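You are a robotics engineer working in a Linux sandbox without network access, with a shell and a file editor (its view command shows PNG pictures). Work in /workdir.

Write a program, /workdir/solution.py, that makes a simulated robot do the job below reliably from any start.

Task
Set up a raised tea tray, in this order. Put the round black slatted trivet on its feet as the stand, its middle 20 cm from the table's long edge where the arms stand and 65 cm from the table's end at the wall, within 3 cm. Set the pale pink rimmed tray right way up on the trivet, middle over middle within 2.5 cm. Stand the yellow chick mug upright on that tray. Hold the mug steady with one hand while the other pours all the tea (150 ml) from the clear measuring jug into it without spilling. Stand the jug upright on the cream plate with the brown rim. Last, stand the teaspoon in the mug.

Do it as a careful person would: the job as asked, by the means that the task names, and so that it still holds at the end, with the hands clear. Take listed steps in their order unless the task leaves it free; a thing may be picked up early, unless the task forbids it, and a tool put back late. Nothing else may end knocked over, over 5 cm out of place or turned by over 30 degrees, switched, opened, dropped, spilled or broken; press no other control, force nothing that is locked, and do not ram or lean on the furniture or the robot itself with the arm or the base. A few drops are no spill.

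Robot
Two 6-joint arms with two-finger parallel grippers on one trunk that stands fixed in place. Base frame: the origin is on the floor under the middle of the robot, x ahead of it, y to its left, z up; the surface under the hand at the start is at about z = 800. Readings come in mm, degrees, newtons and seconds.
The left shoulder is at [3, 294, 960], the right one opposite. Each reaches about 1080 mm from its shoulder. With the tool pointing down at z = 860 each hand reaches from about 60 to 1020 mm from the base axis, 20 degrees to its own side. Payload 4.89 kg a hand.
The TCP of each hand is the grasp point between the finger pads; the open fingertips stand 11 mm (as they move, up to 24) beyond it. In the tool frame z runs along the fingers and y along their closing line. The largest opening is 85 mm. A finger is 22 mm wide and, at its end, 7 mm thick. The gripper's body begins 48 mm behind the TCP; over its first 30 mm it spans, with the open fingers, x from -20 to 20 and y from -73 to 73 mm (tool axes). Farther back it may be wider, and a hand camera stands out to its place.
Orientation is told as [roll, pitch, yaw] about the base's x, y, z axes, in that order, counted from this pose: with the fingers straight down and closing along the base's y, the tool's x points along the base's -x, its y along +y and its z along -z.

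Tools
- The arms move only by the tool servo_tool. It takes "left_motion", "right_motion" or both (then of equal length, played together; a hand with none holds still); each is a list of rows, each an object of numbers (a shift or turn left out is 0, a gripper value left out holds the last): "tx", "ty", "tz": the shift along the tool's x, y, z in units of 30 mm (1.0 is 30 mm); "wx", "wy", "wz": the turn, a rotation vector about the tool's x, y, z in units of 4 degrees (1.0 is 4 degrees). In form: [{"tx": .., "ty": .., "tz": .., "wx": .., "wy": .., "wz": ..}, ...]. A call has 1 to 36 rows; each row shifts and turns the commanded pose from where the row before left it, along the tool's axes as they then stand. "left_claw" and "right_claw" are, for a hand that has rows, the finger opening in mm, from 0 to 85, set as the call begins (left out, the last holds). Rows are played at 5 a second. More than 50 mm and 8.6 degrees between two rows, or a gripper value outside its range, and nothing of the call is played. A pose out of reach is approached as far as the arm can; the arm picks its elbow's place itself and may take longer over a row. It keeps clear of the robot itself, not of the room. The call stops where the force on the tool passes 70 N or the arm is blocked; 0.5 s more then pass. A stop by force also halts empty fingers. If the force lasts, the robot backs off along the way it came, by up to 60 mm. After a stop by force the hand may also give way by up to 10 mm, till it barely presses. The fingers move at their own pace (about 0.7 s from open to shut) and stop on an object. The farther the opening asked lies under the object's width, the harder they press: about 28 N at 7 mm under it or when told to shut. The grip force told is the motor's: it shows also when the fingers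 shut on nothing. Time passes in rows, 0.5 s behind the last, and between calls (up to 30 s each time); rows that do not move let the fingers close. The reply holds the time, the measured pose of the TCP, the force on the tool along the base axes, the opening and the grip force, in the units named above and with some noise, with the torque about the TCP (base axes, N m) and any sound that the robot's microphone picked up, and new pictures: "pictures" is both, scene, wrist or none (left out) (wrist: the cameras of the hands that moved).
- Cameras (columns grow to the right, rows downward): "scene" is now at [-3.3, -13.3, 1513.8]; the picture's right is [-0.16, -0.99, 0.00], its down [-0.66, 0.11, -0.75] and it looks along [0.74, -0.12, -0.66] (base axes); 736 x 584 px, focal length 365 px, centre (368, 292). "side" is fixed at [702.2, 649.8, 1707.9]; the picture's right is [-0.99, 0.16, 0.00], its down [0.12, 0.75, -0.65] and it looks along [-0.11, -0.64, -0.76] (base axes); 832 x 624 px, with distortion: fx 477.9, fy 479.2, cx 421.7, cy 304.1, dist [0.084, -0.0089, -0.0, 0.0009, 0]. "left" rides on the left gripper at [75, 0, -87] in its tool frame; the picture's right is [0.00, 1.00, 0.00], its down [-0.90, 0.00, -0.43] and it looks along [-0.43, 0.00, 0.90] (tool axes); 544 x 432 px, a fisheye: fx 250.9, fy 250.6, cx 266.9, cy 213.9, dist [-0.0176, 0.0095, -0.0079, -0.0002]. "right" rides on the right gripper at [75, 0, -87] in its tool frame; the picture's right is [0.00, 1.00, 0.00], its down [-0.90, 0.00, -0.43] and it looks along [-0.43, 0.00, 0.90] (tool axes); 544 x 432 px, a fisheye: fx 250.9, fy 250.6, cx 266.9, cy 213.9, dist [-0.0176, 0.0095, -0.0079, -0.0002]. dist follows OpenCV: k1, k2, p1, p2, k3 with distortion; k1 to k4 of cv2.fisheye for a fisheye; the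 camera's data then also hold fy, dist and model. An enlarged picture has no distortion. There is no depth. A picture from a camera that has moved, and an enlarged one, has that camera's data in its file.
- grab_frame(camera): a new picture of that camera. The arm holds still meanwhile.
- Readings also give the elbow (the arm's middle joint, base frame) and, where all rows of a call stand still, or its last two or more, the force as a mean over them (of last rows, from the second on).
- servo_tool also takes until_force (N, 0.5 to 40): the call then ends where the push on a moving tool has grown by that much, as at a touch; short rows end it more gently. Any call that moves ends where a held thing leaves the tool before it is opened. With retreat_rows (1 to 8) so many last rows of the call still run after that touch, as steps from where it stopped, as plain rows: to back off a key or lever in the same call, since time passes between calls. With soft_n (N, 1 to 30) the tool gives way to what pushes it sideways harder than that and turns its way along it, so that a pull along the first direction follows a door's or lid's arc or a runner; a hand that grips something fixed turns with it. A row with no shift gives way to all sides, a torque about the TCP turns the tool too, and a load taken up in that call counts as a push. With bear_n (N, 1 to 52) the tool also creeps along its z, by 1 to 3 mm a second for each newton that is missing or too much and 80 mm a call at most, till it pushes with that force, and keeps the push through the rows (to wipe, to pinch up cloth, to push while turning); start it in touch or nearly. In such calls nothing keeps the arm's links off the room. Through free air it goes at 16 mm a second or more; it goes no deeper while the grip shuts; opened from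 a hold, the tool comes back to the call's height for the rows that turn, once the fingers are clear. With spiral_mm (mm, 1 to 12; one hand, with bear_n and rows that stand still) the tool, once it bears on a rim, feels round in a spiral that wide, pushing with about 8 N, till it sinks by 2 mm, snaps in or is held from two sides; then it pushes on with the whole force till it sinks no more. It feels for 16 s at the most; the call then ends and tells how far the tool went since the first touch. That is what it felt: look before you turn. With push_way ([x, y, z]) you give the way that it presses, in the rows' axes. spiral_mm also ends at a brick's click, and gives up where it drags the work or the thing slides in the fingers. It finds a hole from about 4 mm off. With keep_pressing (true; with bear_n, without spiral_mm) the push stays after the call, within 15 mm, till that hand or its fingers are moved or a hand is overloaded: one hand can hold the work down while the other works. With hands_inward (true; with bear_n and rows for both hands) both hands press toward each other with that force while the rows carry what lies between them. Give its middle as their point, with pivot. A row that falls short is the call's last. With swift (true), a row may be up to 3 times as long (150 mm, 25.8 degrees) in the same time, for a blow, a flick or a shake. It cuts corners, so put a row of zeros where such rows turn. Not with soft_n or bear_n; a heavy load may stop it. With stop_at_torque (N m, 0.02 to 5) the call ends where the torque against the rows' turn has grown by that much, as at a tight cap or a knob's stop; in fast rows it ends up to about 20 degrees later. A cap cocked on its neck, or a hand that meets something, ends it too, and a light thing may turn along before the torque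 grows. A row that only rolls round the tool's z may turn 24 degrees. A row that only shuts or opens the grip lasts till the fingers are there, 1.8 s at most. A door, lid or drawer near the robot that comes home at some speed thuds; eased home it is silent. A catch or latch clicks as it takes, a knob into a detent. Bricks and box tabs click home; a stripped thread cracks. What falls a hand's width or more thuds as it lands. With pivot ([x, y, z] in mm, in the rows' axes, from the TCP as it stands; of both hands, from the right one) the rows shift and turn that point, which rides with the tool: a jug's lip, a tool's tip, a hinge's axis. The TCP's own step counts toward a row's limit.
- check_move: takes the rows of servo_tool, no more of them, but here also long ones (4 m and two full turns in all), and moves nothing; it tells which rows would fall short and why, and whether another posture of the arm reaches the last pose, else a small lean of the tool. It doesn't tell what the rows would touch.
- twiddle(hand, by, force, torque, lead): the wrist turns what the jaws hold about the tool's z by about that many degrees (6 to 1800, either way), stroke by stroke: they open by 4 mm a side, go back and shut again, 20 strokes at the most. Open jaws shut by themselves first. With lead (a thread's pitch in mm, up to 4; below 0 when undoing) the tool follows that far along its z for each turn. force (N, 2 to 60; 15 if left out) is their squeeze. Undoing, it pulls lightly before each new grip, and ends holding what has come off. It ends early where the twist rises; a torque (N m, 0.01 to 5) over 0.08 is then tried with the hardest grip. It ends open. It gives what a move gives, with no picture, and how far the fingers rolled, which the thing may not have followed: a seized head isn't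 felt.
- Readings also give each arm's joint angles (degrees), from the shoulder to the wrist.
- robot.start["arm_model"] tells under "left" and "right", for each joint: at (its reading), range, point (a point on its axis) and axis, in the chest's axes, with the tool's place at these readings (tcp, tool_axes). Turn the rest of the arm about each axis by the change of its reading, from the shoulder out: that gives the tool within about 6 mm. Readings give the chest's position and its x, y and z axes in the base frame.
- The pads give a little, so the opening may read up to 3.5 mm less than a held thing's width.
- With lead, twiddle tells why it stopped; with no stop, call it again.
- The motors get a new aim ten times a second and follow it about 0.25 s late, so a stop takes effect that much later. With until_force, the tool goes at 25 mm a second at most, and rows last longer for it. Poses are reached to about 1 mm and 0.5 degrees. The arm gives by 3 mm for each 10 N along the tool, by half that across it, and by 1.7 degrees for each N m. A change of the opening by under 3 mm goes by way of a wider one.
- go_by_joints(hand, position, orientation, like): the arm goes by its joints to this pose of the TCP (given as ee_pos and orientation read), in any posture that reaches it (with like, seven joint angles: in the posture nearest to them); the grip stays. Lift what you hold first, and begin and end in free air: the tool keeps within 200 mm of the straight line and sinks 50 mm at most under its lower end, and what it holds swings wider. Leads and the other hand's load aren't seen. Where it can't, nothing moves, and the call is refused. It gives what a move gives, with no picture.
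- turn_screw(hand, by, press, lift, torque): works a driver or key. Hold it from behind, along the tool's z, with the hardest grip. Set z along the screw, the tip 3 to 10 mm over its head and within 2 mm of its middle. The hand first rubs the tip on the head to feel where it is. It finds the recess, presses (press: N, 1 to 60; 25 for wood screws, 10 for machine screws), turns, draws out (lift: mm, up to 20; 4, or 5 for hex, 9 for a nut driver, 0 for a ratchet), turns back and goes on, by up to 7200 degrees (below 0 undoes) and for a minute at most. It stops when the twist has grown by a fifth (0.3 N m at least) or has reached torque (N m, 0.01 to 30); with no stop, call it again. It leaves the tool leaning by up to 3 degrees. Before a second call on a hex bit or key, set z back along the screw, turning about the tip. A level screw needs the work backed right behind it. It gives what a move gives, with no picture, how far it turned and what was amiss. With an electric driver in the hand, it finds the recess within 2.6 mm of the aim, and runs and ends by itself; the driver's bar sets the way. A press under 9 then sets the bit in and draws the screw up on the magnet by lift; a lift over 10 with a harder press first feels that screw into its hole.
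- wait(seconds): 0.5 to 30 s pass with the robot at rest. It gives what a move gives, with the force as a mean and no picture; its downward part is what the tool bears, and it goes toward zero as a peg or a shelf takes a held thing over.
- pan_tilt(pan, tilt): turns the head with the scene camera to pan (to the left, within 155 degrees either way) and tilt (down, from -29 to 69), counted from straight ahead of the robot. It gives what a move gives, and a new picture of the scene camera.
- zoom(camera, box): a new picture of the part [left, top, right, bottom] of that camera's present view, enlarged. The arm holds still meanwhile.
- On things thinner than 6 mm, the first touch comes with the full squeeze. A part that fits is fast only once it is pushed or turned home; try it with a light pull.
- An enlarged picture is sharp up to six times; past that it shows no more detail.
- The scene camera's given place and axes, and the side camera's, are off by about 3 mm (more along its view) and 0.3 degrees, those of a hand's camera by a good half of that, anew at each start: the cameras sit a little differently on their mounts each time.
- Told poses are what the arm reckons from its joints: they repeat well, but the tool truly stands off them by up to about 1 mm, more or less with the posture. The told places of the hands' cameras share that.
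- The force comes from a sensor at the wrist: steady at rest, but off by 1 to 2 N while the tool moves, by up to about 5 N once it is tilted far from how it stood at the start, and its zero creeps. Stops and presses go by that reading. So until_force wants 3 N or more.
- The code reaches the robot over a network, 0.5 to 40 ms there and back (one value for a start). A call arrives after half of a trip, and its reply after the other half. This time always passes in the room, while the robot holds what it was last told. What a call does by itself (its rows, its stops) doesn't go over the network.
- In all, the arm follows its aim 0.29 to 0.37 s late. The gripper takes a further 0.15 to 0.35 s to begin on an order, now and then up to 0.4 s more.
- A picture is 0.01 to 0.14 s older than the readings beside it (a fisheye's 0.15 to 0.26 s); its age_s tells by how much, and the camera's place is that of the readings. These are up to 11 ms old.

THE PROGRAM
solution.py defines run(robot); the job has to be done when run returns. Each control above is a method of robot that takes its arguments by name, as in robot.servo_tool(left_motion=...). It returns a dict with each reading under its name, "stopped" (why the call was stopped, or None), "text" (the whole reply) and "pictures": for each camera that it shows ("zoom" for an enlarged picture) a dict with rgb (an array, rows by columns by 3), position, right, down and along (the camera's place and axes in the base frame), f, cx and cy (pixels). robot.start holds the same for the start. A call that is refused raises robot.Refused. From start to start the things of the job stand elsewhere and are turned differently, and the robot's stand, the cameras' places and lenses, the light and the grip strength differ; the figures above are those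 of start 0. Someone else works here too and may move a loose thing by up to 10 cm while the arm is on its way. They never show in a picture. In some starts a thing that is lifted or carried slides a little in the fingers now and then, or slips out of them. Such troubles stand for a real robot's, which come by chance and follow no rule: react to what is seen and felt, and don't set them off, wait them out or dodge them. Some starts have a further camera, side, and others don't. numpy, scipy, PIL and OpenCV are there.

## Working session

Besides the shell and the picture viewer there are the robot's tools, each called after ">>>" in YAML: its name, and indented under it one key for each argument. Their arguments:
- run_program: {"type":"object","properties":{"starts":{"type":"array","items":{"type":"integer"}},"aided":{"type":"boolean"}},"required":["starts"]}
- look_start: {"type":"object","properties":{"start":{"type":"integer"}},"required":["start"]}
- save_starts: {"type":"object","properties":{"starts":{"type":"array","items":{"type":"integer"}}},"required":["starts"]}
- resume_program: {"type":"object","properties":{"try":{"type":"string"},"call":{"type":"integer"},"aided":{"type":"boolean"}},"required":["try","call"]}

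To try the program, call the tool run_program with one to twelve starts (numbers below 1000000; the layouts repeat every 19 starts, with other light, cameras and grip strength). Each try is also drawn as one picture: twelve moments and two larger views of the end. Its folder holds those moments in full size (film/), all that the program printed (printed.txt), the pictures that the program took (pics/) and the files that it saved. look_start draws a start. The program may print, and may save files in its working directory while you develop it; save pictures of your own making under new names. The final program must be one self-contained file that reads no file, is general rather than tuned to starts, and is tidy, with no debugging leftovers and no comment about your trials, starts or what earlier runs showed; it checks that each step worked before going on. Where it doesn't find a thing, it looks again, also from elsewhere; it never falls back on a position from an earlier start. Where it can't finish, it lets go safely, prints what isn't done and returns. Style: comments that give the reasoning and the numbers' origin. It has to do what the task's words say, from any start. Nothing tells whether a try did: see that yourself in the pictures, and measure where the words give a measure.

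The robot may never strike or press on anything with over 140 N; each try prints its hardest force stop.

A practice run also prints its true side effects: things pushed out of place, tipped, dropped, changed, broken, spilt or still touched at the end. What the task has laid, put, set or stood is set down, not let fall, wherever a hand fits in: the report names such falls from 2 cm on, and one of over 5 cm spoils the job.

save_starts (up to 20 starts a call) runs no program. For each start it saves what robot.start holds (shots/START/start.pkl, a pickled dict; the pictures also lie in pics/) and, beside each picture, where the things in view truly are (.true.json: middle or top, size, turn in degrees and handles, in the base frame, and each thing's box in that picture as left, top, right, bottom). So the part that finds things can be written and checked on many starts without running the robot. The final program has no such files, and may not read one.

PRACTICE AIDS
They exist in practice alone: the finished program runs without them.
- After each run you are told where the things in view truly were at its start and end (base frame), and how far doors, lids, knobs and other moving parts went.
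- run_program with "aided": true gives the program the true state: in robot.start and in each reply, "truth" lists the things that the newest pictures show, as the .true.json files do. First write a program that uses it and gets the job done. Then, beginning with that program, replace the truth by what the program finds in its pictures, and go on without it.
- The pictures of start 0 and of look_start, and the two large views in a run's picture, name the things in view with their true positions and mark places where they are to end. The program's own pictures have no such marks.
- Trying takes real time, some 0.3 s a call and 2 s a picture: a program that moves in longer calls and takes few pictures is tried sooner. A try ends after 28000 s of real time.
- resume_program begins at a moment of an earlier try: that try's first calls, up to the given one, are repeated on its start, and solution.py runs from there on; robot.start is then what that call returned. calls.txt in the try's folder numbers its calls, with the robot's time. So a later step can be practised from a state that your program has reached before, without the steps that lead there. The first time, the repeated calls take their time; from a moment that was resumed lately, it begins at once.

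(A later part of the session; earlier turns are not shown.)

```bash
cd /workdir; cat src/e_plans.py
```

```text
# ------------------------------------------------------------------------------------ planning

APPROACH = 70.0  # the last straight stretch along the fingers, onto a thing and off it again
HOVER = 25.0  # how high over its place a load stops for a last look before it is lowered
HALF_PAD = 18.0  # a tall rim is held with the pads' whole length, in case it slides in them
RUN_UP = 15.0  # how far behind the trivet the fingers come down
POINTING_DOWN = [("right", 1), ("left", 1)]  # the arms and postures for a grip from above
POURING_ARM = ("left", -1)
# A load goes at the lowest of these heights that is free, so that it can't fall far if it slips.
CARRY_HEIGHTS = np.array([22.0, 36.0, 50.0, 65.0, 80.0, 110.0, 150.0])
HEADINGS = np.arange(0.0, 360.0, 15.0)

# Ways to take a thing: the tool's poses in the thing's frame, how little each is liked, the opening
# to come with, and the least and the most that the gap may read once the fingers have it.
Grasps = namedtuple("Grasps", "poses costs opening gaps")
Grip = namedtuple("Grip", "hand posture pose opening gaps")


def rim_pinch(angle, radius, height, flare, lean, flip, beyond):
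    """One finger on either side of a wall that flares outward, the tips so far beyond a spot."""
    wall = spin("z", angle) @ at(radius, 0, height) @ spin("y", flare)
    return backed(wall @ aim(90.0, lean, flip), fingertip(0.0) - beyond)


def tray_grasps():
    """The middle of a long side, where the tray's weight has the shortest lever."""
    angle, lean, flip = grid((90, -90), np.arange(-30, 31, 10), (0, 1))
    # The lowest corner of a pad stays 7 mm over the table, clear of the tray's floor too.
    height = 7.0 + 12.0 * np.cos(np.radians(lean)) + 11.0 * np.abs(np.sin(np.radians(lean)))
    poses = rim_pinch(angle, TRAY_HALF_WIDTH - 2.5, height, 15.0, lean, flip, 12.0)
    return Grasps(poses, 2.0 * np.abs(lean), 22.0, (1.0, 9.0))


def mug_grasps():
    """The rim, away from the handle: the body is wider than the gripper opens."""
    angle, lean, flip = grid(np.arange(45, 316, 15), np.arange(-40, 41, 10), (0, 1))
    height = MUG_HEIGHT - HALF_PAD * np.cos(np.radians(lean))
    poses = rim_pinch(angle, MUG_RIM - 3.0, height, 0.0, lean, flip, HALF_PAD)
    return Grasps(poses, 0.6 * np.abs(lean), 36.0, (2.0, 17.0))


def jug_rim_grasps():
    """The rim between handle and spout; good for moving the jug, though not for pouring."""
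    angle, lean, flip = grid(np.r_[45:136:15, 225:316:15], np.arange(-40, 41, 10), (0, 1))
    height = JUG_HEIGHT - HALF_PAD * np.cos(np.radians(lean))
    poses = rim_pinch(angle, JUG_RIM - 2.0, height, 4.0, lean, flip, HALF_PAD)
    return Grasps(poses, 0.6 * np.abs(lean), 36.0, (1.0, 13.0))


def jug_hook_grasps():
    """From the side, one finger through the handle just under its top, as a hand holds a jug.

    The pads lie flat on the handle's 10 mm thick leg, 96 mm from the jug's axis. The TCP stops
    9 mm short of the leg's middle, or the inner knuckle would meet the jug's wall.
    """
    heading, lean = grid((-90, 90), (90, 75))
    poses = backed(at(96.0, 0.0, 104.0) @ aim(heading, lean, True), 9.0)
    return Grasps(poses, 90.0 - lean, 33.0, (6.0, 18.0))


def mug_handle_grasps():
    """Across the outermost part of the handle, from the side and above, leaving the mouth free."""
    lean, flip = grid((50, 60), (0, 1))
    return Grasps(at(82.0, 0.0, 72.0) @ aim(180.0, lean, flip), lean - 50.0, 45.0, (8.0, 24.0))


def spoon_grasps(leans, rolls=(0,)):
    """Across the handle 25 mm behind the middle, where it arches off the table.

    A pad's lowest corner is on the table. A lean above 0 points the fingers toward the bowl.
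    A roll about the handle reaches further, but one pad then stands higher: a last resort.
    """
    back, lean, roll, flip = grid((25, 50), leans, rolls, (0, 1))
    corner = at(-11.0 * np.sign(lean) * (1 - 2 * flip), 0.0, -fingertip(0.0))
    height = 0.5 + 21.0 * np.abs(np.sin(np.radians(roll)))  # an open finger's back is 21 mm out
    poses = at(-back, 0.0, height) @ spin("x", roll) @ aim(0.0, lean, flip) @ corner
    return Grasps(poses, 20.0 * np.abs(roll) + 8.0 * (back - 25.0), 28.0, (1.0, 13.0))


FROM_ABOVE = {"tray": tray_grasps(), "mug": mug_grasps(), "jug": jug_rim_grasps(),
              "spoon": spoon_grasps(range(-40, 41, 10), (0, -6, 6, -12, 12))}


def pour_path(mug, heading):
    """The jug's poses from upright beside the mug to empty, its spout toward the heading.

    Tea 23 mm deep reaches the lip at a tilt of about 68 degrees and is gone by 90. So by 62 the
    lip is in its place, 20 mm over the rim and 12 mm short of the axis to allow for the stream's
    throw. Before that it is further back and higher, to keep the jug off the mug and the tray.
    """
    tilt = np.arange(0.0, 106.0)
    early = np.clip(1.0 - tilt / 62.0, 0.0, 1.0)
    lip = at(-12.0 - 78.0 * early, 0.0, MUG_HEIGHT + 20.0 + 62.0 * np.sqrt(early * (2.0 - early)))
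    jug_from_lip = placed(-JUG_LIP, 0.0, -JUG_HEIGHT, 180.0)
    return placed(*place_of(mug), heading) @ lip @ spin("y", tilt) @ jug_from_lip


def joint_travel(grip, start, ends):
    """The cost of going from one tool pose to others: a tenth of the largest turn of a joint."""
    q = joints_for(np.concatenate([ends, [start]]), grip.hand, grip.posture)[0]
    return 0.1 * np.abs(q[:-1] - q[-1]).max(-1)


class Planner:
    """Chooses among the ways to look at, take and carry a thing. The lowest cost wins."""

    def __init__(self, arms, room):
        self.arms, self.room = arms, room

    def effort(self, hand, posture, poses):
        """How far the joints have to go; changing the posture counts as a long way."""
        apart = np.abs(joints_for(poses, hand, posture)[0] - self.arms.joints(hand)).max(-1)
        return 0.1 * apart + 20.0 * (posture != self.arms.posture(hand))

    def viewpoint(self, hand, point, standoff, slant):
        """The cost and the tool pose of the best view down on a point, at about that slant."""
        tilt, heading, roll = grid(range(0, 49, 12), range(0, 360, 30), range(0, 360, 30))
        sight = at(*point) @ spin("z", heading) @ spin("y", 180.0 - tilt) @ spin("z", roll)
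        # The point shows 10 degrees off the picture's middle, on the side away from the fingers.
        poses = backed(sight, standoff) @ spin("y", -10.0) @ inv(CAMERA_IN_TOOL)
        spare = self.arms.spare(hand, 1, poses, WIDE_OPEN)
        costs = np.abs(tilt - slant) - 0.5 * spare + self.effort(hand, 1, poses)
        costs[spare < 5.0] = np.inf
        return costs.min(), poses[costs.argmin()]

    def room_to_grip(self, name, hand, posture, tools, opening):
        """The room to spare for coming to these tool poses along the fingers, or leaving them."""
        touching, before = (name, "table"), backed(tools, APPROACH)
        return np.minimum(self.arms.spare(hand, posture, tools, opening, touching),
                          self.arms.spare(hand, posture, before, WIDE_OPEN, touching))

    def grips(self, name, pose, grasps, arms):
        """The grips that reach a thing in this pose, with their costs, the best first."""
        found, tools = [], pose @ grasps.poses
        for hand, posture in arms:
            spare = self.room_to_grip(name, hand, posture, tools, grasps.opening)
            costs = grasps.costs - 2.0 * spare + self.effort(hand, posture, tools)
            found += [(costs[i], Grip(hand, posture, grasps.poses[i], grasps.opening, grasps.gaps))
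                      for i in np.flatnonzero(spare >= 0)]
        return sorted(found, key=first)

    def courses(self, start, end):
        """Poses on the table from start to end: straight, then bowed, turning either way round."""
        leg = (place_of(end) - place_of(start)) * [1, 1, 0]
        short = wrapped(yaw_of(end) - yaw_of(start))
        for bow, turn in product((0, 70, -70, 150, -150), (short, short - 360.0 * np.sign(short))):
            count = int(max((norm(leg) + 2 * abs(bow)) / 12.0, abs(turn) / 4.0)) + 2
            share = np.linspace(0, 1, count)
            aside = np.outer(bow * np.sin(np.pi * share), way(heading_of(leg) + 90.0))
            spots = place_of(start) + np.outer(share, leg) + aside
            if not bow or self.room.over_table(spots).all():  # a load that slips has to land on it
                yield placed(spots[:, 0], spots[:, 1], TABLE_Z, yaw_of(start) + turn * share)

    def carry_path(self, name, grip, start, end):
        """The tool's path that takes an upright thing low over the table to the end, or None."""
        arm, gap = (grip.hand, grip.posture), grip.gaps[1]
        clear = 30.0 if name == "tray" else 20.0  # a tray held by its rim sags on the far side
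        for course in self.courses(start, end):
            layers = raised(course[:, None], CARRY_HEIGHTS)
            q, free = joints_for(layers @ grip.pose, *arm)
            if free.max(1).min() < 0 or np.abs(np.diff(q[:, 2], axis=0)).max() > JOINT_JUMP:
                continue
            room = self.room.clearance(balls_at(layers, LOADS[name]), (name,))
            # It may stand close by the wall; then the room asked for grows as it comes away.
            away = np.linspace(0.0, 0.2 * level_distance(start, end), len(course))[:, None] - 1.0
            needed = np.minimum(room[0].max() + away, room[-1].max() + away[::-1])
            fits = room >= np.minimum(clear, needed)
            fits &= self.arms.spare(*arm, layers @ grip.pose, gap, (name,)) >= 0
            if not fits.any(1).all():
                continue
            heights = uniform_filter1d(maximum_filter1d(CARRY_HEIGHTS[fits.argmax(1)], 7), 7)
            aloft = raised(course, heights)
            path = np.concatenate([line(start, aloft[0]), aloft, line(aloft[-1], end)]) @ grip.pose
            if self.arms.path_spare(*arm, path, gap, (name, "table")) >= 0:
                return path
        return None

    def transfer(self, name, grips, start, targets, costs):
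        """The best of the grips with the best of the target poses that it can be carried to."""
        options = []
        for cost, grip in grips[:80]:
            tools = targets @ grip.pose
            spare = self.room_to_grip(name, grip.hand, grip.posture, tools, grip.opening)
            total = cost + costs - 2.0 * spare + joint_travel(grip, start @ grip.pose, tools)
            best = np.argsort(np.where(spare >= 0, total, np.inf))[:12]
            options += [(total[i], grip, targets[i]) for i in best if spare[i] >= 0]
        for _, grip, target in sorted(options, key=first)[:60]:
            if self.carry_path(name, grip, start, raised(target, HOVER)) is not None:
                return grip, target
        raise Trouble(f"no grip takes the {name} to its place")

    def free_spots(self, name):
        """Upright poses on the bare table, and their costs, to set a thing down in."""
        here = self.room.things[name]
        x, y, yaw = grid(range(110, 540, 60), range(200, 1130, 60), range(0, 360, 30))
        spots = self.room.on_table(x, y, yaw)
        room = self.room.clearance(balls_at(spots, LOADS[name]), (name, "table"))
        apart = level_distance(spots, here) + angle_between(spots, here)
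        costs = 0.1 * apart - 0.3 * np.minimum(room, 100.0)
        return spots[room > 30.0], costs[room > 30.0]

    def better_spots(self, name, wanted, arm, works=lambda spot: True):
        """Poses on the table, and their costs, from which one of the wanted grasps works."""
        spots, costs = self.free_spots(name)
        tools = spots[:, None] @ wanted.poses
        spare = self.room_to_grip(name, *arm, tools, wanted.opening).max(1, initial=0.0)
        costs = np.where(spare > 15.0, costs - 3.0 * spare, np.inf)
        good = [i for i in np.argsort(costs)[:40] if np.isfinite(costs[i]) and works(spots[i])]
        if not good:
            raise Trouble(f"no place on the table gives a better hold on the {name}")
        # Where no grip gets it that far, a spot on the way will do for now.
        best = spots[good[0]]
        poor = 200.0 + level_distance(spots, best) + 0.5 * angle_between(spots, best)
        rest = np.argsort(poor)[:300]
        return np.concatenate([spots[good], spots[rest]]), np.concatenate([costs[good], poor[rest]])

    def push(self, trivet, goal):
        """The hand, and its poses at both ends, for pushing the trivet to the goal.

        Where no hand gets behind it, or something is in its way, it is first pushed aslant.
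        """
        # Fingers 85 apart meet the edge 79.3 behind the middle; their front corners are put there,
        # level with the ring. They may stand askew of the course and lean, to get by things.
        askew, lean, flip = grid((0, -15, 15), (0, 15, -15, -30), (0, 1))
        corners = at(-79.3 + 8.0 * np.tan(np.radians(np.minimum(lean, 0.0))), 0.0, 9.0)
        tool_from_corners = aim(0.0, lean, flip) @ at(11.0 - 22.0 * flip, 0.0, -11.0)
        behind = spin("z", askew) @ corners @ tool_from_corners
        costs, touching = np.abs(askew) + 2.0 * np.abs(lean), ("trivet", "table")
        leg = place_of(goal) - place_of(trivet)
        for veer in (0.0, 25.0, -25.0, 50.0, -50.0, 75.0, -75.0):
            course = placed(*place_of(trivet), heading_of(leg) + veer)
            length = norm(leg) if veer == 0.0 else 50.0
            swept = balls_at(line(course, course @ at(length))[1:], LOADS["trivet"])
            if self.room.clearance(swept, touching).min() < 0:
                continue
            options = []
            for (hand, posture), i in product(POINTING_DOWN, range(len(behind))):
                start, end = course @ at(np.array([-RUN_UP, length])) @ behind[i]
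                path = line(raised(start, APPROACH), start, end)
                spare = self.arms.path_spare(hand, posture, path, WIDE_OPEN, touching)
                if spare >= 0:
                    cost = costs[i] - 2.0 * spare + self.effort(hand, posture, start)
                    options.append((cost, hand, start, end))
            if options:
                return min(options, key=first)[1:]
        raise Trouble("no hand can push the trivet toward its place")

    def pours(self, hooks, holder):
        """The ways to pour with these grasps: (cost, the grasp's index, the jug's poses)."""
        found = []
        for heading in HEADINGS:
            path = pour_path(self.room.things["mug"], heading)
            jug = balls_at(path[::3], LOADS["jug"])
            room = min(distance_to_balls(jug, self.arms.planned_shape(holder)).min() - 15.0,
                       self.room.clearance(jug, ("jug", "mug")).min() - 5.0)
            for i, tools in enumerate(path[::3] @ hooks.poses[:, None]):
                spare = self.arms.path_spare(*POURING_ARM, tools, hooks.gaps[1], ("jug",))
                if min(room, spare) >= 0:
                    found.append((-3.0 * min(room, spare), i, path))
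        return found

    def pour_from(self, jug, hooks, pours):
        """The best grip on a jug in this pose, and the pour that it can be carried to, or None."""
        options = [(cost + extra + 0.1 * abs(wrapped(yaw_of(path[0]) - yaw_of(jug))), grip, path)
                   for cost, grip in self.grips("jug", jug, hooks, [POURING_ARM])
                   for extra, i, path in pours if np.array_equal(hooks.poses[i], grip.pose)]
        for _, grip, path in sorted(options, key=first)[:8]:
            if self.carry_path("jug", grip, jug, path[0]) is not None:
                return grip, path
        return None

    def drag(self, name, spots):
        """Where shut fingers can press on a flat thing, and the shift toward the first free spot."""
        here, touching = self.room.things[name], (name, "table")
        along, heading, lean = grid((45, -20, -50), HEADINGS[::2], (-45, -20, 20, 45))
        presses = at(along, 0.0, 6.0) @ aim(heading, lean) @ at(-11.0 * np.sign(lean), 0.0, -fingertip(0.0))
        grips = self.grips(name, here, Grasps(presses, -0.2 * along, 0.0, None), POINTING_DOWN)
        for spot, (_, grip) in product(spots[:40], grips[:10]):
            course = line(here, at(*(80.0 * way(heading_of(place_of(spot) - place_of(here))))) @ here)
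            room = self.room.clearance(balls_at(course, LOADS[name]), touching)
            if room.min() > min(room[0], 10.0) - 3.0 and self.arms.path_spare(
                    grip.hand, grip.posture, course @ grip.pose, 0.0, touching) >= 0:
                return grip, course[-1]
        raise Trouble(f"no fingers reach the {name}")

    def spoon_into_mug(self, grips):
        """The best of the grips on the spoon and the tool's poses over and in the mug, or None.

        The spoon comes hanging just past plumb, where its weight can't draw it off the fingertips.
        It goes in 12 degrees short of plumb, so that the fingers stay clear of the rim.
        """
        tip = placed(*place_of(raised(self.room.things["mug"], MUG_FLOOR)), HEADINGS) @ at(10.0)
        spoons = np.stack([raised(tip, MUG_HEIGHT + 35.0) @ spin("y", 95.0), tip @ spin("y", 78.0)])
        options = []
        for cost, grip in grips:
            tools = spoons @ at(-SPOON_HALF_LENGTH, 0.0, -8.0) @ grip.pose
            spare = self.arms.spare(grip.hand, grip.posture, tools, grip.opening, ("mug",)).min(0)
            travel = joint_travel(grip, self.room.things["spoon"] @ grip.pose, tools[0])
            costs = cost - 2.0 * spare + travel
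            options += [(costs[i], grip, *tools[:, i]) for i in np.flatnonzero(spare >= 0)]
        return min(options, key=first)[1:] if options else None

    def spoon_way(self, grip, over):
        """The tool's path from a spot where the spoon is turned to its pose over the mug.

        Level, the spoon has only the last few mm of the fingertips to hold it; hanging, it has the
        length of its handle. So it is turned bowl down low over the table, and far from the edge
        and from other things: a spoon that falls may bounce 120 mm, and is then taken up again.
        """
        spots = self.room.on_table(*grid(range(200, 400, 60), range(200, 1130, 60), HEADINGS[::2]))
        hanging = at(*-place_of(self.room.things["mug"])) @ over
        stops = raised(spots, np.array([[-MUG_HEIGHT], [0.0]])) @ hanging
        bare = self.room.clearance(balls(place_of(spots)[:, None], 0.0), ("spoon", "table"))
        costs = (4.0 * joint_travel(grip, self.arms.aimed[grip.hand], stops[0])
                 + 2.0 * joint_travel(grip, over, stops[1]) - np.minimum(bare, 180.0))
        arm, touching = (grip.hand, grip.posture), ("spoon",)
        free = np.flatnonzero(self.arms.spare(*arm, stops, grip.opening, touching).min(0) > 15.0)
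        for i in free[np.argsort(costs[free])][:40]:
            path = line(*stops[:, i], over)
            room = self.room.clearance(balls_at(path @ inv(grip.pose), LOADS["spoon"]), touching)
            if room.min() > 20.0 and self.arms.path_spare(*arm, path, grip.opening, touching) >= 0:
                return path
        return over[None]
```

```bash
cd /workdir; cat src/f_job.py
```

```text
# ------------------------------------------------------------------------------------ the job

TRIVET_PLACE = (200.0, 650.0)  # from the table's long edge and from its end at the wall
HANDLE_HEADING = -100.0  # the mug's handle points at the right arm, away from the pouring hand
# How high the top of each thing is, and from how far a hand's camera has all of it in view.
# They are sought in this order, so that the plate's dark rim is not taken for the trivet's ring.
VIEWS = {"plate": (PLATE_HEIGHT, 280.0), "trivet": (TRIVET_HEIGHT, 280.0),
         "tray": (TRAY_HEIGHT, 320.0), "mug": (MUG_HEIGHT, 200.0), "jug": (JUG_HEIGHT, 220.0),
         "spoon": (10.0, 230.0)}


class Handling:
    """Finding, taking and putting down the things."""

    def __init__(self, robot):
        self.room = Room()
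        self.things = self.room.things
        self.arms = Arms(robot, self.room)
        self.plan = Planner(self.arms, self.room)
        self.eyes = Eyes(robot, self.arms, self.room)
        self.gripping = self.arms.gripping
        self.measured = set()  # the things measured from above since they were last touched
        self.tea_seen = self.spoon_seen = False  # in the mug, when it was last measured
        self.misses = Counter()  # failed tries at a thing since it was last gripped
        self.doubted = {}  # where a thing was thought to be when a close look missed it

    def clear_view(self):
        self.arms.park(*HANDS)

    def look_down(self, point, standoff, slant):
        """A picture of a point from above, by whichever free hand gets the better view."""
        cost, pose, hand = min(((*self.plan.viewpoint(hand, point, standoff, slant), hand)
                                for hand in HANDS if not self.gripping[hand]), key=first)
        if not np.isfinite(cost):
            return self.eyes.from_head(point, standoff)
        self.arms.travel(hand, pose, 1)
        return self.eyes.from_hand(hand)

    def table_views(self, corner):
        """Pictures of the table's corner from different places, taken as they are needed."""
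        self.clear_view()
        yield self.eyes.from_hand("right")
        yield self.eyes.from_head(corner + [200.0, 380.0, 0.0])
        for shift in at(np.array([90.0, 0.0, 150.0]), np.array([40.0, 150.0, 120.0])):
            self.arms.travel("right", shift @ PARK["right"], 1)
            yield self.eyes.from_hand("right")

    def find_table(self):
        """Find the table's corner at the wall, ahead and to the right. Two views must agree."""
        guess, corners = at(400.0, -600.0, TABLE_Z), []
        for picture in self.table_views(place_of(guess)):
            corner = picture.table_corner(guess, 380.0)
            if corner is None:
                continue
            for earlier in corners:
                if level_distance(earlier @ at(*TRIVET_PLACE), corner @ at(*TRIVET_PLACE)) < 20.0:
                    return between(earlier, corner, 0.5)
            corners.append(corner)
        raise Trouble("the table's corner at the wall was not found")

    def search(self, names):
        """Look over the table with the head, in three overlapping parts. Tells what was found."""
        self.clear_view()
        points = place_of(self.room.on_table(330.0, np.array([200.0, 620.0, 1040.0])))
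        pictures, found = [self.eyes.from_head(point + 40.0 * UP, 450.0) for point in points], []
        for name in names:
            fits = [self.eyes.locate(name, *view, 450.0) for view in zip(pictures, points)]
            if any(fits):
                self.things[name] = max(filter(None, fits), key=first)[1]
                found.append(name)
        return found

    def places_to_look(self, name):
        """Points and slants: where a thing was, where the head sees it, and all over the table.

        The view that led to a miss may mislead again, so each miss changes the slant.
        """
        slant = 12.0 * (self.misses[name] % 3)
        if name in self.things:
            yield place_of(self.things[name]), slant
        if self.search([name]):
            yield place_of(self.things[name]), slant
        if name in self.things:
            yield place_of(self.things[name]), 0.0 if slant else 24.0
        for y, x in zip(*grid(range(150, 1200, 250), (160, 440))):
            yield place_of(self.room.on_table(x, y)), 0.0

    def measure(self, name):
        """The pose of a thing, measured from above unless that is done and still holds."""
        if name in self.measured:
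            return self.things[name]
        top, standoff = VIEWS[name]
        for point, slant in self.places_to_look(name):
            for _ in range(2):  # once more if it shows far off the middle of the picture
                picture = self.look_down(point + top * UP, standoff + 2.0 * slant, slant)
                fit = self.eyes.locate(name, picture, point, 220.0)
                if fit is None:
                    break
                self.things[name] = fit[1]
                if norm(place_of(fit[1]) - point) < 45.0:
                    self.measured.add(name)
                    self.note_surroundings(name, picture)
                    return fit[1]
                point = place_of(fit[1])
        raise Trouble(f"the {name} was not found")

    def note_surroundings(self, name, picture):
        """The picture that measures a thing also shows what is under it, and what is in the mug."""
        if name == "mug":
            self.tea_seen, self.spoon_seen = self.eyes.look_into_mug(picture)
        bearer = self.room.support(name, place_of(self.things[name]))[0]
        if bearer in ("tray", "plate"):
            self.confirm(bearer, picture)

    def confirm(self, name, picture, must_show=True):
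        """Look at a thing while coming to it: someone may have moved it since it was measured."""
        known = self.things[name]
        if name in self.doubted and level_distance(self.doubted[name], known) < 8.0:
            return  # close looks miss it here, though the better one from above finds it
        shows, elsewhere = self.eyes.recheck(name, picture)
        if elsewhere is not None:
            self.things[name] = elsewhere
        if elsewhere is not None or (must_show and not shows):
            self.doubted[name] = known
            self.measured.discard(name)
            raise Trouble(f"the {name} is no longer seen where it was")

    def reach_for(self, hand, name, stops):
        """Creep through the stops toward a thing, looking before each stretch and at the end."""
        for stop in stops:
            self.confirm(name, self.eyes.from_hand(hand))
            met = self.arms.feel(hand, stop, 6.0)
            if met and distance(self.arms.aimed[hand], stops[-1]) > 5.0:
                self.measured.discard(name)
                raise Trouble(f"the fingers met something on their way to the {name}")
        self.confirm(name, self.eyes.from_hand(hand))

    def close_on(self, name, grip):
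        """Bring the fingers round a thing and close them on it, or else back off again."""
        arms, hand, goal = self.arms, grip.hand, self.things[name] @ grip.pose
        # The spoon's handle is so low that the fingers come straight down and feel for the table.
        stops = raised(goal, np.array([70.0, 35.0, 8.0])) if name == "spoon" else backed(
            goal, APPROACH * np.array([1.0, 0.5, 0.0]))
        arms.travel(hand, stops[0], grip.posture)
        arms.set_fingers(hand, grip.opening)
        try:
            self.reach_for(hand, name, stops[1:])
            self.measured.discard(name)
            if name == "spoon":
                arms.feel(hand, raised(goal, -8.0), 3.0)
                arms.go(hand, raised(arms.aimed[hand], 0.5))
            arms.set_fingers(hand, 0.0)
            self.check_grip(name, grip)
        except Trouble:
            self.misses[name] += 1
            arms.set_fingers(hand, grip.opening)
            arms.go(hand, stops[0], step=15.0)
            raise
        self.gripping[hand], self.misses[name] = grip, 0

    def check_grip(self, name, grip):
        gap = self.arms.gap(grip.hand)
        if not grip.gaps[0] <= gap <= grip.gaps[1]:
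            raise Trouble(f"the {name} is not between the fingers (gap {gap:.1f} mm)")

    def take(self, name, grip):
        self.close_on(name, grip)
        self.arms.holding[grip.hand] = (name, grip.pose)
        self.arms.go(grip.hand, raised(self.arms.aimed[grip.hand], 18.0), step=6.0)
        self.check_grip(name, grip)

    def confirm_under(self, hand, name):
        """A last look at what a load is to stand on or in, from two sides: the load hides much."""
        point = place_of(self.things[name])
        for picture in (self.eyes.from_hand(hand), self.eyes.from_head(point, 250.0)):
            self.confirm(name, picture, must_show=False)

    def held_pose(self, hand):
        return self.arms.aimed[hand] @ inv(self.arms.holding[hand][1])

    def carry(self, hand, end):
        name = self.arms.holding[hand][0]
        path = self.plan.carry_path(name, self.gripping[hand], self.held_pose(hand), end)
        if path is None:
            raise Trouble(f"there is no free way for the {name}")
        self.arms.follow(hand, path, step=20.0, turn=5.0)
        self.check_grip(name, self.gripping[hand])

    def set_down(self, hand, target):
        """Carry the held thing to the target, lower it till it stands, and let go."""
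        name, grasp = self.arms.holding[hand]
        self.carry(hand, raised(target, HOVER))
        bearer = self.room.support(name, place_of(target))[0]
        if bearer != "table":
            self.confirm_under(hand, bearer)
        if not self.arms.feel(hand, raised(target @ grasp, -10.0)):
            raise Trouble(f"nothing bears the {name} where it should stand")
        self.things[name] = target
        self.let_go(hand)

    def let_go(self, hand):
        arms, grip = self.arms, self.gripping[hand]
        arms.set_fingers(hand, grip.opening)
        arms.holding[hand] = self.gripping[hand] = None
        arms.go(hand, backed(arms.aimed[hand], APPROACH), step=15.0)

    def move(self, name, targets, costs):
        """Take a thing from above and set it down in one of the target poses."""
        for load in self.loads_on(name):
            self.measure(load)
            self.move(load, *self.plan.free_spots(load))
        here = self.measure(name)
        grips = self.plan.grips(name, here, FROM_ABOVE[name], POINTING_DOWN)
        grip, target = self.plan.transfer(name, grips, here, targets, costs)
        self.take(name, grip)
        if name in self.loads_on("tray"):  # a load far off the middle may have had it tipped
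            self.measured.discard("tray")
        self.set_down(grip.hand, target)

    def drag(self, name, press, end):
        """Draw a thing out from where no grip fits, under the tips of the shut fingers."""
        arms, hand, goal = self.arms, press.hand, self.things[name] @ press.pose
        arms.travel(hand, raised(goal, APPROACH), press.posture)
        arms.set_fingers(hand, 0.0)
        self.measured.discard(name)
        arms.feel(hand, raised(goal, -12.0), 3.0)
        shift = end @ inv(self.things[name])
        # Rubber holds it better than the table does, so a light push is enough.
        arms.go(hand, shift @ arms.aimed[hand], step=5.0, bear_n=4.0, push_way=(-goal[2, :3]).tolist())
        arms.go(hand, raised(arms.aimed[hand], APPROACH), step=15.0)
        self.things[name] = end

    def loads_on(self, bearer):
        return [name for name, pose in self.things.items() if pose[2, 3] > TABLE_Z + 1.0
                and self.room.support(name, place_of(pose))[0] == bearer]

    def put_back(self, hand):
        """Set a held thing down where it was taken, or at worst on whatever is under it."""
        arms, (name, grasp) = self.arms, self.arms.holding[hand]
        try:
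            self.check_grip(name, self.gripping[hand])
            if name == "spoon":  # it may hang steeply, and has to be turned level in free air
                arms.travel(hand, raised(self.things[name], 45.0) @ grasp)
            self.set_down(hand, self.things[name])
        except Trouble:
            if self.gripping[hand]:
                now = self.held_pose(hand)
                self.things[name] = self.room.at_rest(name, now)  # it will be looked for there
                if arms.gap(hand) >= self.gripping[hand].gaps[0]:
                    arms.feel(hand, raised(arms.aimed[hand], TABLE_Z - 10.0 - now[2, 3]))

    def release(self):
        """Set down whatever is still held, and let go with both hands."""
        for hand in sorted(HANDS, key=lambda hand: not self.arms.holding[hand]):
            if self.arms.holding[hand]:
                self.put_back(hand)
            if self.gripping[hand]:
                self.let_go(hand)


class Job(Handling):
    """The steps. Each tells whether it is seen to be done, and if not, works toward that."""

    def __init__(self, robot):
        super().__init__(robot)
        self.jug_tipped = self.spoon_brought = False

    def trivet_step(self):
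        if self.room.corner is None:
            self.room.corner = self.find_table()
            self.search(VIEWS)
        goal, trivet = self.room.on_table(*TRIVET_PLACE), self.measure("trivet")
        # The task allows 30 mm. It is worth getting closer only while the trivet is bare.
        if level_distance(trivet, goal) < (20.0 if self.loads_on("trivet") else 8.0):
            return True
        for load in self.loads_on("trivet"):
            self.measure(load)
            self.move(load, *self.plan.free_spots(load))
        self.push_trivet(*self.plan.push(trivet, goal))
        return False

    def push_trivet(self, hand, start, end):
        """The trivet is too flat to grip: two open fingers at its edge slide it and centre it."""
        arms = self.arms
        arms.travel(hand, raised(start, APPROACH), 1)
        try:
            self.reach_for(hand, "trivet", [raised(start, APPROACH / 2.0), start])
            self.measured.discard("trivet")
            # Sliding it takes about 3 N; far more means that it has run into something.
            blocked = arms.go(hand, end, step=5.0, until_force=15.0)
            course = unit(place_of(end) - place_of(start))
            slid = place_of(arms.aimed[hand]) - place_of(start) - RUN_UP * course
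            self.things["trivet"] = at(*slid[:2]) @ self.things["trivet"]
            arms.go(hand, at(*(-10.0 * course)) @ arms.aimed[hand], step=15.0)
        finally:
            arms.go(hand, raised(arms.aimed[hand], APPROACH), step=15.0)
        if blocked:
            raise Trouble("the trivet has run into something")

    def tray_step(self):
        tray, trivet = self.measure("tray"), self.things["trivet"]
        # The task allows 25 mm, and either of the two may be measured 4 mm off.
        if level_distance(tray, trivet) < (17.0 if self.loads_on("tray") else 10.0):
            return True
        yaw = yaw_of(self.room.corner) + np.add(*grid((90, -90), (0, -15, 15)))
        targets = placed(*place_of(raised(trivet, TRIVET_HEIGHT)), yaw)
        self.move("tray", targets, np.abs(wrapped(yaw - yaw_of(tray))))
        return False

    def mug_step(self):
        if self.gripping["right"]:
            return True
        mug, middle = self.measure("mug"), raised(self.things["tray"], TRAY_FLOOR)
        ready = self.room.jug_emptied or abs(wrapped(yaw_of(mug) - HANDLE_HEADING)) < 40.0
        if level_distance(mug, middle) < 30.0 and ready:
            return True
        # If the wrist can't turn the handle all the way, it is turned further on the tray.
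        off = np.arange(-180.0, 180.0, 15.0)
        costs = 0.5 * np.abs(off) + 150.0 * (np.abs(off) > 25.0)
        self.move("mug", placed(*place_of(middle), HANDLE_HEADING + off), costs)
        return False

    def pour_step(self):
        if self.room.jug_emptied or (self.jug_tipped and self.tea_seen):
            self.room.jug_emptied = True
            return True
        arms, plan, mug = self.arms, self.plan, self.things["mug"]
        self.measure("plate")
        jug = self.measure("jug")
        holds = plan.grips("mug", mug, mug_handle_grasps(), POINTING_DOWN[:1])
        if not holds:
            raise Trouble("the right hand can't reach the mug's handle")
        hold, hooks = holds[0][1], jug_hook_grasps()
        holder = arm_shape(hold.hand, hold.posture, mug @ hold.pose, hold.opening)
        with arms.imagined(hold.hand, holder):
            pours = plan.pours(hooks, hold.hand)
            chosen = plan.pour_from(jug, hooks, pours)
            if chosen is None:
                wanted = hooks._replace(poses=hooks.poses[sorted({i for _, i, _ in pours})])
                spots = plan.better_spots("jug", wanted, POURING_ARM,
                                          lambda spot: plan.pour_from(spot, hooks, pours))
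        if chosen is None:  # the handle is out of reach or points a bad way
            self.move("jug", *spots)
            return False
        hook, path = chosen
        self.close_on("mug", hold)
        self.take("jug", hook)
        self.carry(hook.hand, path[0])
        self.check_grip("mug", hold)
        full = arms.weigh(hook.hand)
        self.tip_jug(hook.hand, path @ hook.pose)
        self.check_grip("jug", hook)
        self.jug_tipped = True
        if full - arms.weigh(hook.hand) < 0.8:  # 150 ml weigh 1.5 N
            raise Trouble("the jug has not got lighter by the tea's weight")
        self.room.jug_emptied = True
        return True

    def tip_jug(self, hand, path):
        """Tip the jug along the path, whose poses are one degree apart, and right it again."""
        arms = self.arms
        try:
            arms.follow(hand, path[:63], step=15.0, turn=3.0)
            arms.follow(hand, path[63:], turn=0.7)  # slowly, for a thin stream
            arms.play(hand, [path[-1]] * 15)  # three seconds for the last drops
        finally:
            reached = angle_between(path, arms.aimed[hand]).argmin()
            arms.follow(hand, path[reached::-1], step=15.0, turn=3.0)

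    def jug_step(self):
        hand, plate = POURING_ARM[0], self.measure("plate")
        targets = placed(*place_of(raised(plate, PLATE_FLOOR)), HEADINGS)
        if self.arms.holding[hand]:
            grips = [(0.0, self.gripping[hand])]
            _, target = self.plan.transfer("jug", grips, self.held_pose(hand), targets, 0.0)
            self.set_down(hand, target)
            self.release()
        elif level_distance(self.measure("jug"), plate) < 15.0:
            return True
        else:
            self.move("jug", targets, 0.0)
        return False

    def spoon_step(self):
        if self.spoon_brought and self.spoon_seen:
            return True
        arms, steep = self.arms, spoon_grasps((30, 40, 50))
        self.measured.discard("spoon")
        spoon = self.measure("spoon")
        chosen = self.plan.spoon_into_mug(self.plan.grips("spoon", spoon, steep, POINTING_DOWN))
        if chosen is None:  # it lies so that the fingers can't lean toward its bowl
            spots, costs = self.plan.better_spots("spoon", steep, POINTING_DOWN[0])
            if self.plan.grips("spoon", spoon, FROM_ABOVE["spoon"], POINTING_DOWN):
                self.move("spoon", spots, costs)
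            else:
                self.drag("spoon", *self.plan.drag("spoon", spots))
            return False
        grip, over, goal = chosen
        hand = grip.hand
        self.take("spoon", grip)
        arms.go(hand, raised(arms.aimed[hand], 25.0), step=12.0)
        self.check_grip("spoon", grip)
        self.spoon_brought = True
        self.measured.discard("mug")  # however this ends, the next round looks into the mug
        path = self.plan.spoon_way(grip, over)
        arms.travel(hand, path[0])
        self.check_grip("spoon", grip)
        arms.follow(hand, path, step=25.0, turn=5.0)
        self.check_grip("spoon", grip)
        self.confirm_under(hand, "mug")
        arms.go(hand, raised(goal, 60.0), raised(goal, -8.0), step=4.0, until_force=3.0)
        if arms.aimed[hand][2, 3] > goal[2, 3] + 50.0:
            arms.go(hand, over, step=15.0)
            raise Trouble("the spoon met something before the mug's floor")
        del self.things["spoon"]
        self.let_go(hand)
        return False


def run(robot):
    job = Job(robot)
    steps = {"put the trivet in its place": job.trivet_step,
             "set the tray on the trivet": job.tray_step,
             "stand the mug on the tray": job.mug_step,
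             "pour the tea into the mug": job.pour_step,
             "stand the jug on the plate": job.jug_step,
             "stand the spoon in the mug": job.spoon_step}
    # Each round goes through the steps from the first, so one that has come undone is done again.
    rounds, troubled, to_do = Counter(), False, list(steps)
    while to_do and rounds[to_do[0]] < 20:
        try:
            if troubled:
                job.release()
            troubled, to_do = False, list(steps)
            while to_do and steps[to_do[0]]():
                to_do.pop(0)
        except (Trouble, robot.Refused) as trouble:
            print(f"Trying to {to_do[0]}: {trouble}.")
            troubled = True
        rounds.update(to_do[:1])
    for ending in (job.release, job.clear_view):
        try:
            ending()
        except (Trouble, robot.Refused) as trouble:
            print(f"Taking the hands away: {trouble}.")
    if job.room.jug_emptied and not job.tea_seen:
        to_do.append("pour the tea into the mug (the jug is empty, but no tea shows in the mug)")
    print("Not done: " + "; ".join(to_do) + "." if to_do else "All steps are done.")
```

```bash
cd /workdir; cat src/c_arms.py; cat t49.py; cat t50.py; cat src/z_fault2.py
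```

```text
# ------------------------------------------------------------------------------------ moving

AMPLE = 30.0  # room beyond this many mm makes a pose no better
WIDE_OPEN = 85.0
JOINT_JUMP = 30.0  # a joint that turns further between two poses of a path is flipping over
PARK = {"left": at(300.0, 450.0, 1270.0) @ aim(0.0), "right": at(300.0, -350.0, 1270.0) @ aim(0.0)}


def arm_shape(hand, posture, tool, gap):
    links = arm_at(joints_for(tool, hand, posture)[0], hand)[1]
    return np.vstack([links, balls_at(tool, palm_shape(gap)), balls_at(tool, finger_shape(gap))])


def joint_line(*corners):
    """Joint angles along straight legs through the corners, at most 2 degrees apart."""
    legs = [np.linspace(a, b, int(np.abs(b - a).max() / 2.0) + 2)[1:]
            for a, b in zip(corners, corners[1:])]
    return np.concatenate([corners[0][None]] + legs)


def paced(path, step, turn):
    """The path cut into calls of at most 36 poses, each speeding up and slowing down gently."""
    effort = np.maximum(norm(np.diff(place_of(path), axis=0)) / step,
                        angle_between(path[:-1], path[1:]) / turn)
    reached = np.concatenate([[0.0], np.cumsum(effort + 1e-9)])
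    calls = int(reached[-1] / 33.0) + 1
    count = int(np.ceil(reached[-1] / calls)) + 2
    speed = np.minimum(1.0, np.minimum(np.arange(count) + 1, count - np.arange(count)) / 3.0)
    for call in range(calls):
        marks = (call + np.cumsum(speed) / speed.sum()) * reached[-1] / calls
        index = np.interp(marks, reached, np.arange(len(path)))
        legs = np.minimum(index.astype(int), len(path) - 2)
        yield [between(path[i], path[i + 1], share) for i, share in zip(legs, index - legs)]


def rows_for(start, poses):
    """The rows of servo_tool that lead through the poses: units of 30 mm and 4 degrees."""
    rows = []
    for pose in poses:
        change, start = inv(start) @ pose, pose
        turn = Rotation.from_matrix(change[:3, :3]).as_rotvec(degrees=True)
        values = np.concatenate([place_of(change) / 30.0, turn / 4.0])
        rows.append(dict(zip(("tx", "ty", "tz", "wx", "wy", "wz"), values.tolist())))
    return rows


class Arms:
    """Moves the arms, and tells whether the room leaves space for a pose."""

    def __init__(self, robot, room):
        self.robot, self.room, self.readings = robot, room, robot.start
        # Rows count from the pose last commanded, which under load is not quite the one measured.
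        self.aimed = {hand: self.tool(hand) for hand in HANDS}
        self.gripping = {hand: None for hand in HANDS}  # the grip that a hand has made
        self.holding = {hand: None for hand in HANDS}  # a load's name, and the tool's pose on it
        self.supposed = {}  # the shapes that arms are imagined to have

    def tool(self, hand):
        pose = at(*self.readings[hand + "_ee_pos"])
        turn = Rotation.from_euler("xyz", self.readings[hand + "_orientation"], degrees=True)
        pose[:3, :3] = turn.as_matrix() @ TOOL_DOWN
        return pose

    def joints(self, hand):
        return np.delete(self.readings[hand + "_joint angles"], 2)

    def posture(self, hand):
        return np.sign(self.joints(hand)[4])

    def gap(self, hand):
        return self.readings[hand + "_finger_gap"]

    def shape(self, hand):
        """The arm and its gripper as they stand, as balls."""
        return arm_shape(hand, self.posture(hand), self.tool(hand), self.gap(hand))

    def planned_shape(self, hand):
        """The arm as it will stand while the other one works: parked, unless it grips something."""
        if hand in self.supposed:
            return self.supposed[hand]
        if self.gripping[hand]:
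            return self.shape(hand)
        return arm_shape(hand, 1, PARK[hand], WIDE_OPEN)

    @contextmanager
    def imagined(self, hand, shape):
        """Plan for the other arm as if this one stood like that."""
        self.supposed[hand] = shape
        try:
            yield
        finally:
            del self.supposed[hand]

    def spare(self, hand, posture, poses, gap, touching=()):
        """The room to spare at these tool poses in mm, up to AMPLE; below 0 where there is none.

        touching names what the gripper is meant to come close to. A degree left to a joint's
        limit counts as 2 mm. The margins cover the errors of the models and of the pictures.
        """
        q, free = joints_for(poses, hand, posture)
        spare = np.atleast_1d(np.minimum(2.0 * free, AMPLE))
        q, poses, flat = q.reshape(-1, 6), poses.reshape(-1, 4, 4), spare.reshape(-1)
        neighbour = np.vstack([self.planned_shape(other(hand)), [*arm_base(other(hand)), 90.0]])
        reachable = np.flatnonzero(flat > -15.0)
        for i in np.array_split(reachable, len(reachable) // 400 + 1):  # in parts, to save memory
            links, palm = arm_at(q[i], hand)[1], balls_at(poses[i], palm_shape(gap))
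            fingers = balls_at(poses[i], finger_shape(gap))
            flat[i] = np.minimum.reduce([
                flat[i], self.room.clearance(links) - 12.0,
                self.room.clearance(palm, set(touching) - {"table"}) - 5.0,
                2.0 * self.room.clearance(fingers, touching) - 4.0,
                distance_to_balls(np.concatenate([links, palm, fingers], -2), neighbour) - 15.0,
                # The arm's own gripper against its upper arm and forearm, the first 16 balls.
                (norm(palm[:, :, None, :3] - links[:, None, :16, :3]) - palm[:, :, None, 3]
                 - links[:, None, :16, 3]).min((1, 2))])
        return flat.reshape(np.shape(free))

    def path_spare(self, hand, posture, path, gap, touching=()):
        """The least room along a path; none if a joint would have to jump."""
        if np.abs(np.diff(joints_for(path, hand, posture)[0], axis=0)).max() > JOINT_JUMP:
            return -AMPLE
        return self.spare(hand, posture, path, gap, touching).min()

    def play(self, hand, poses, claw=None, **options):
        """One call of servo_tool. Tells whether it ended at a touch that until_force asked for."""
        if claw is not None:
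            options[hand + "_claw"] = claw
        options[hand + "_motion"] = rows_for(self.aimed[hand], poses)
        self.readings = self.robot.servo_tool(**options)
        stopped = self.readings["stopped"]
        short = distance(self.tool(hand), poses[-1]) > 12.0  # a load bends the arm by a few mm
        self.aimed[hand] = self.tool(hand) if stopped or short or "bear_n" in options else poses[-1]
        if stopped and "until_force" in options and "as much as was asked" in stopped:
            return True
        if stopped or short:
            raise Trouble(f"the {hand} arm stopped: {stopped or 'it fell short of its aim'}")
        return False

    def follow(self, hand, path, step=40.0, turn=7.0, claw=None, **options):
        """Follow a path at step mm and turn degrees a row at most. Tells whether it met a touch."""
        path = np.concatenate([self.aimed[hand][None], path])
        return any(self.play(hand, poses, claw, **options) for poses in paced(path, step, turn))

    def go(self, hand, *corners, **options):
        return self.follow(hand, line(self.aimed[hand], *corners), **options)

    def feel(self, hand, goal, force=4.0):
        """Creep straight toward the goal till something is touched. Tells whether it was."""
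        return self.go(hand, goal, step=4.0, until_force=force)

    def set_fingers(self, hand, opening):
        # Eight rows are 1.6 s: the gripper's delay of up to 0.75 s and its 0.7 s of travel.
        self.play(hand, [self.aimed[hand]] * 8, opening)

    def weigh(self, hand):
        """The downward force on a hand at rest; it is told as a mean over rows that stand still."""
        self.play(hand, [self.aimed[hand]] * 6)
        return -self.readings[hand + "_force"][2]

    def route(self, hand, goal):
        """A free way by the joints to the goal, in the arm's present posture."""
        posture, start = self.posture(hand), self.aimed[hand]
        ends = joints_for(np.stack([start, goal]), hand, posture)[0]
        over = joints_for(raised(np.stack([start, goal]), 90.0), hand, posture)[0]
        load = self.holding[hand]
        gap, touching = (self.gap(hand), (load[0],)) if load else (WIDE_OPEN, ())

        def room_along(path):
            spare = self.spare(hand, posture, path, gap, touching)
            if load:
                shape = balls_at(path @ inv(load[1]), LOADS[load[0]])
                spare = np.minimum(spare, self.room.clearance(shape, touching) - 10.0)
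            # Keep further off on the way than at its ends, where there may be little choice.
            from_ends = np.minimum(distance(path, start), distance(path, goal))
            return spare - np.minimum(min(spare[0], spare[-1], 0.0) - 2.0 + from_ends / 10.0, 10.0)

        # Straight if that is free; else over the top, or by one of a scatter of stops in between.
        scatter = np.random.default_rng(0).normal(size=(150, 6)) * [20, 20, 25, 35, 20, 20]
        detours = ends.mean(0) + [0, -10, 0, 0, 0, 0] + scatter[np.argsort(norm(scatter))]
        detours = detours[np.sign(detours[:, 4]) == posture]
        options = [[], [over[1]], [over[0]], list(over)] + [[q] for q in detours] + [
            [over[0], q, over[1]] for q in detours]
        with self.imagined(other(hand), self.shape(other(hand))):
            for stops in options:
                path = arm_at(joint_line(ends[0], *stops, ends[1]), hand)[0]
                if room_along(path).min() >= 0:
                    return path
        raise Trouble(f"the {hand} arm finds no free way")

    def travel(self, hand, goal, posture=None):
        """Go round whatever is in the way, the other hand parked. An empty hand opens meanwhile."""
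        if goal is not PARK[hand]:
            self.park(other(hand))
        if posture not in (None, self.posture(hand)):
            self.turn_wrist_over(hand, posture)
        if self.holding[hand]:
            self.follow(hand, self.route(hand, goal), step=25.0, turn=5.0)
        else:
            self.follow(hand, self.route(hand, goal), claw=WIDE_OPEN)

    def turn_wrist_over(self, hand, posture):
        """Change the posture, high over the table: rows can't lead through the straight wrist."""
        before, after = (np.array([-5.0, -15.0, 100.0, 40.0, 28.0 * sign, 0.0])
                         for sign in (-posture, posture))
        self.follow(hand, self.route(hand, arm_at(before, hand)[0]), claw=WIDE_OPEN)
        goal = arm_at(after, hand)[0]
        turn = Rotation.from_matrix(goal[:3, :3] @ TOOL_DOWN).as_euler("xyz", degrees=True)
        self.readings = self.robot.go_by_joints(
            hand=hand, position=place_of(goal).tolist(), orientation=turn.tolist(),
            like=np.insert(after, 2, 0.0).tolist())
        self.aimed[hand] = self.tool(hand)
        if self.posture(hand) != posture:
            raise Trouble(f"the {hand} wrist did not turn over")

    def park(self, *hands):
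        """Take the hands that are free up and back, out of the head camera's view of the table."""
        for hand in hands:
            if not self.gripping[hand] and distance(self.aimed[hand], PARK[hand]) > 5.0:
                self.travel(hand, PARK[hand], 1)
import pickle,glob,types,re
from ev import *
import data
for run in sorted(glob.glob('runs/035_*')):
    seen={}
    for f in sorted(glob.glob(run+'/p*.pkl')):
        d=pickle.load(open(f,'rb'))
        if d['note'][0]!='spoon' or 'look_down' not in d['where'] or 'spoon' not in d['where'].split('>')[0]: continue
        t=[t for t in d['truth'] if t['name']=='teaspoon']
        if not t: continue
        t=t[0];c=np.array(t['centre'],float)
        if norm(c[:2]-place_of(d['state']['things']['tray'])[:2])>215: continue
        d=data.load(f);P=picture(d)
        u,v=P.pixels(c[None]);
        if not(130<u[0]<410 and 60<v[0]<290): continue
        key=tuple(c)
        seen[key]=seen.get(key,0)+1
        if seen[key]>2: continue
        room=Room();room.corner=d['state']['corner'];room.things.update(d['state']['things']);room.jug_emptied=True
        room.things.pop('spoon',None)
        E=Eyes(None,None,room);r=E.locate('spoon',P,np.r_[c[:2],800.],220.)
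        txt=f"{f[9:]} true {np.round(c-place_of(room.things['tray']))} yaw {t['yaw']} tilt {t['tilt']} z {t['foot_top_z']}"
        if r:
            pose=r[1];m=carried(pose,np.array([[0,0,7.]]))[0]
            room.things['spoon']=pose
            rb=R();rb.start=d['readings'];plan=Planner(Arms(rb,room),room)
            g=plan.grips('spoon',pose,FROM_ABOVE['spoon'],POINTING_DOWN);g2=plan.grips('spoon',pose,spoon_grasps((30,40,50)),POINTING_DOWN)
            txt+=f" | {r[0]:.2f} err {np.round(m-c)} {wrapped(yaw_of(pose)-t['yaw']):.0f} pitch {np.degrees(np.arcsin(-pose[2,0])):.0f} grips {len(g)} steep {len(g2)}"
        print(txt,flush=True)
from ev import *
ims=[]
for f in ['0/p173_right','2/p249_right','2/p346_right','3/p167_right','4/p159_left','6/p167_right','8/p175_right','9/p215_right','2/p159_right']:
    d=data.load('runs/035_start'+f+'.pkl');ims.append(d['pic']['rgb'][:,:,::-1])
cv2.imwrite('view/m.png',np.vstack([np.hstack(ims[i:i+3]) for i in (0,3,6)]))


# ---- rehearsal of recoveries: let go of the spoon on its way to the mug
_follow = Arms.follow
_run2 = run


def run(robot):
    rng = np.random.default_rng(int(abs(robot.start["pictures"]["scene"]["rgb"].astype(float).sum())) % 100000)
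    todo = list(rng.uniform(50, 240, 4))

    def follow(s, hand, path, step=40.0, turn=7.0, claw=None, **o):
        held = s.holding[hand]
        if held and held[0] == "spoon" and todo and path[-1][2, 3] > 1000 and level_distance(path[0], path[-1]) > 200 and level_distance(path[-1] @ inv(held[1]), s.room.things["mug"]) < 40:
            left = todo.pop(0); things = path @ inv(held[1])
            i = max(1, int(np.argmax(level_distance(things, things[-1]) < left)))
            _follow(s, hand, path[:i + 1], step, turn)
            s.set_fingers(hand, 16.0); s.set_fingers(hand, 0.0)
            t = {t["name"]: t for t in s.readings["truth"]}
            sp = t.get("teaspoon")
            raise Trouble(f"[let go at {np.round(place_of(things[i]) - place_of(s.room.things['tray']))[:2].tolist()} -> " + (f"{np.round(np.array(sp['centre']) - place_of(s.room.things['tray'])).tolist()} yaw {sp['yaw']} tilt {sp['tilt']} {sp['foot_top_z']}]" if sp else "?]"))
        return _follow(s, hand, path, step, turn, claw, **o)
    Arms.follow = follow
    _run2(robot)
```

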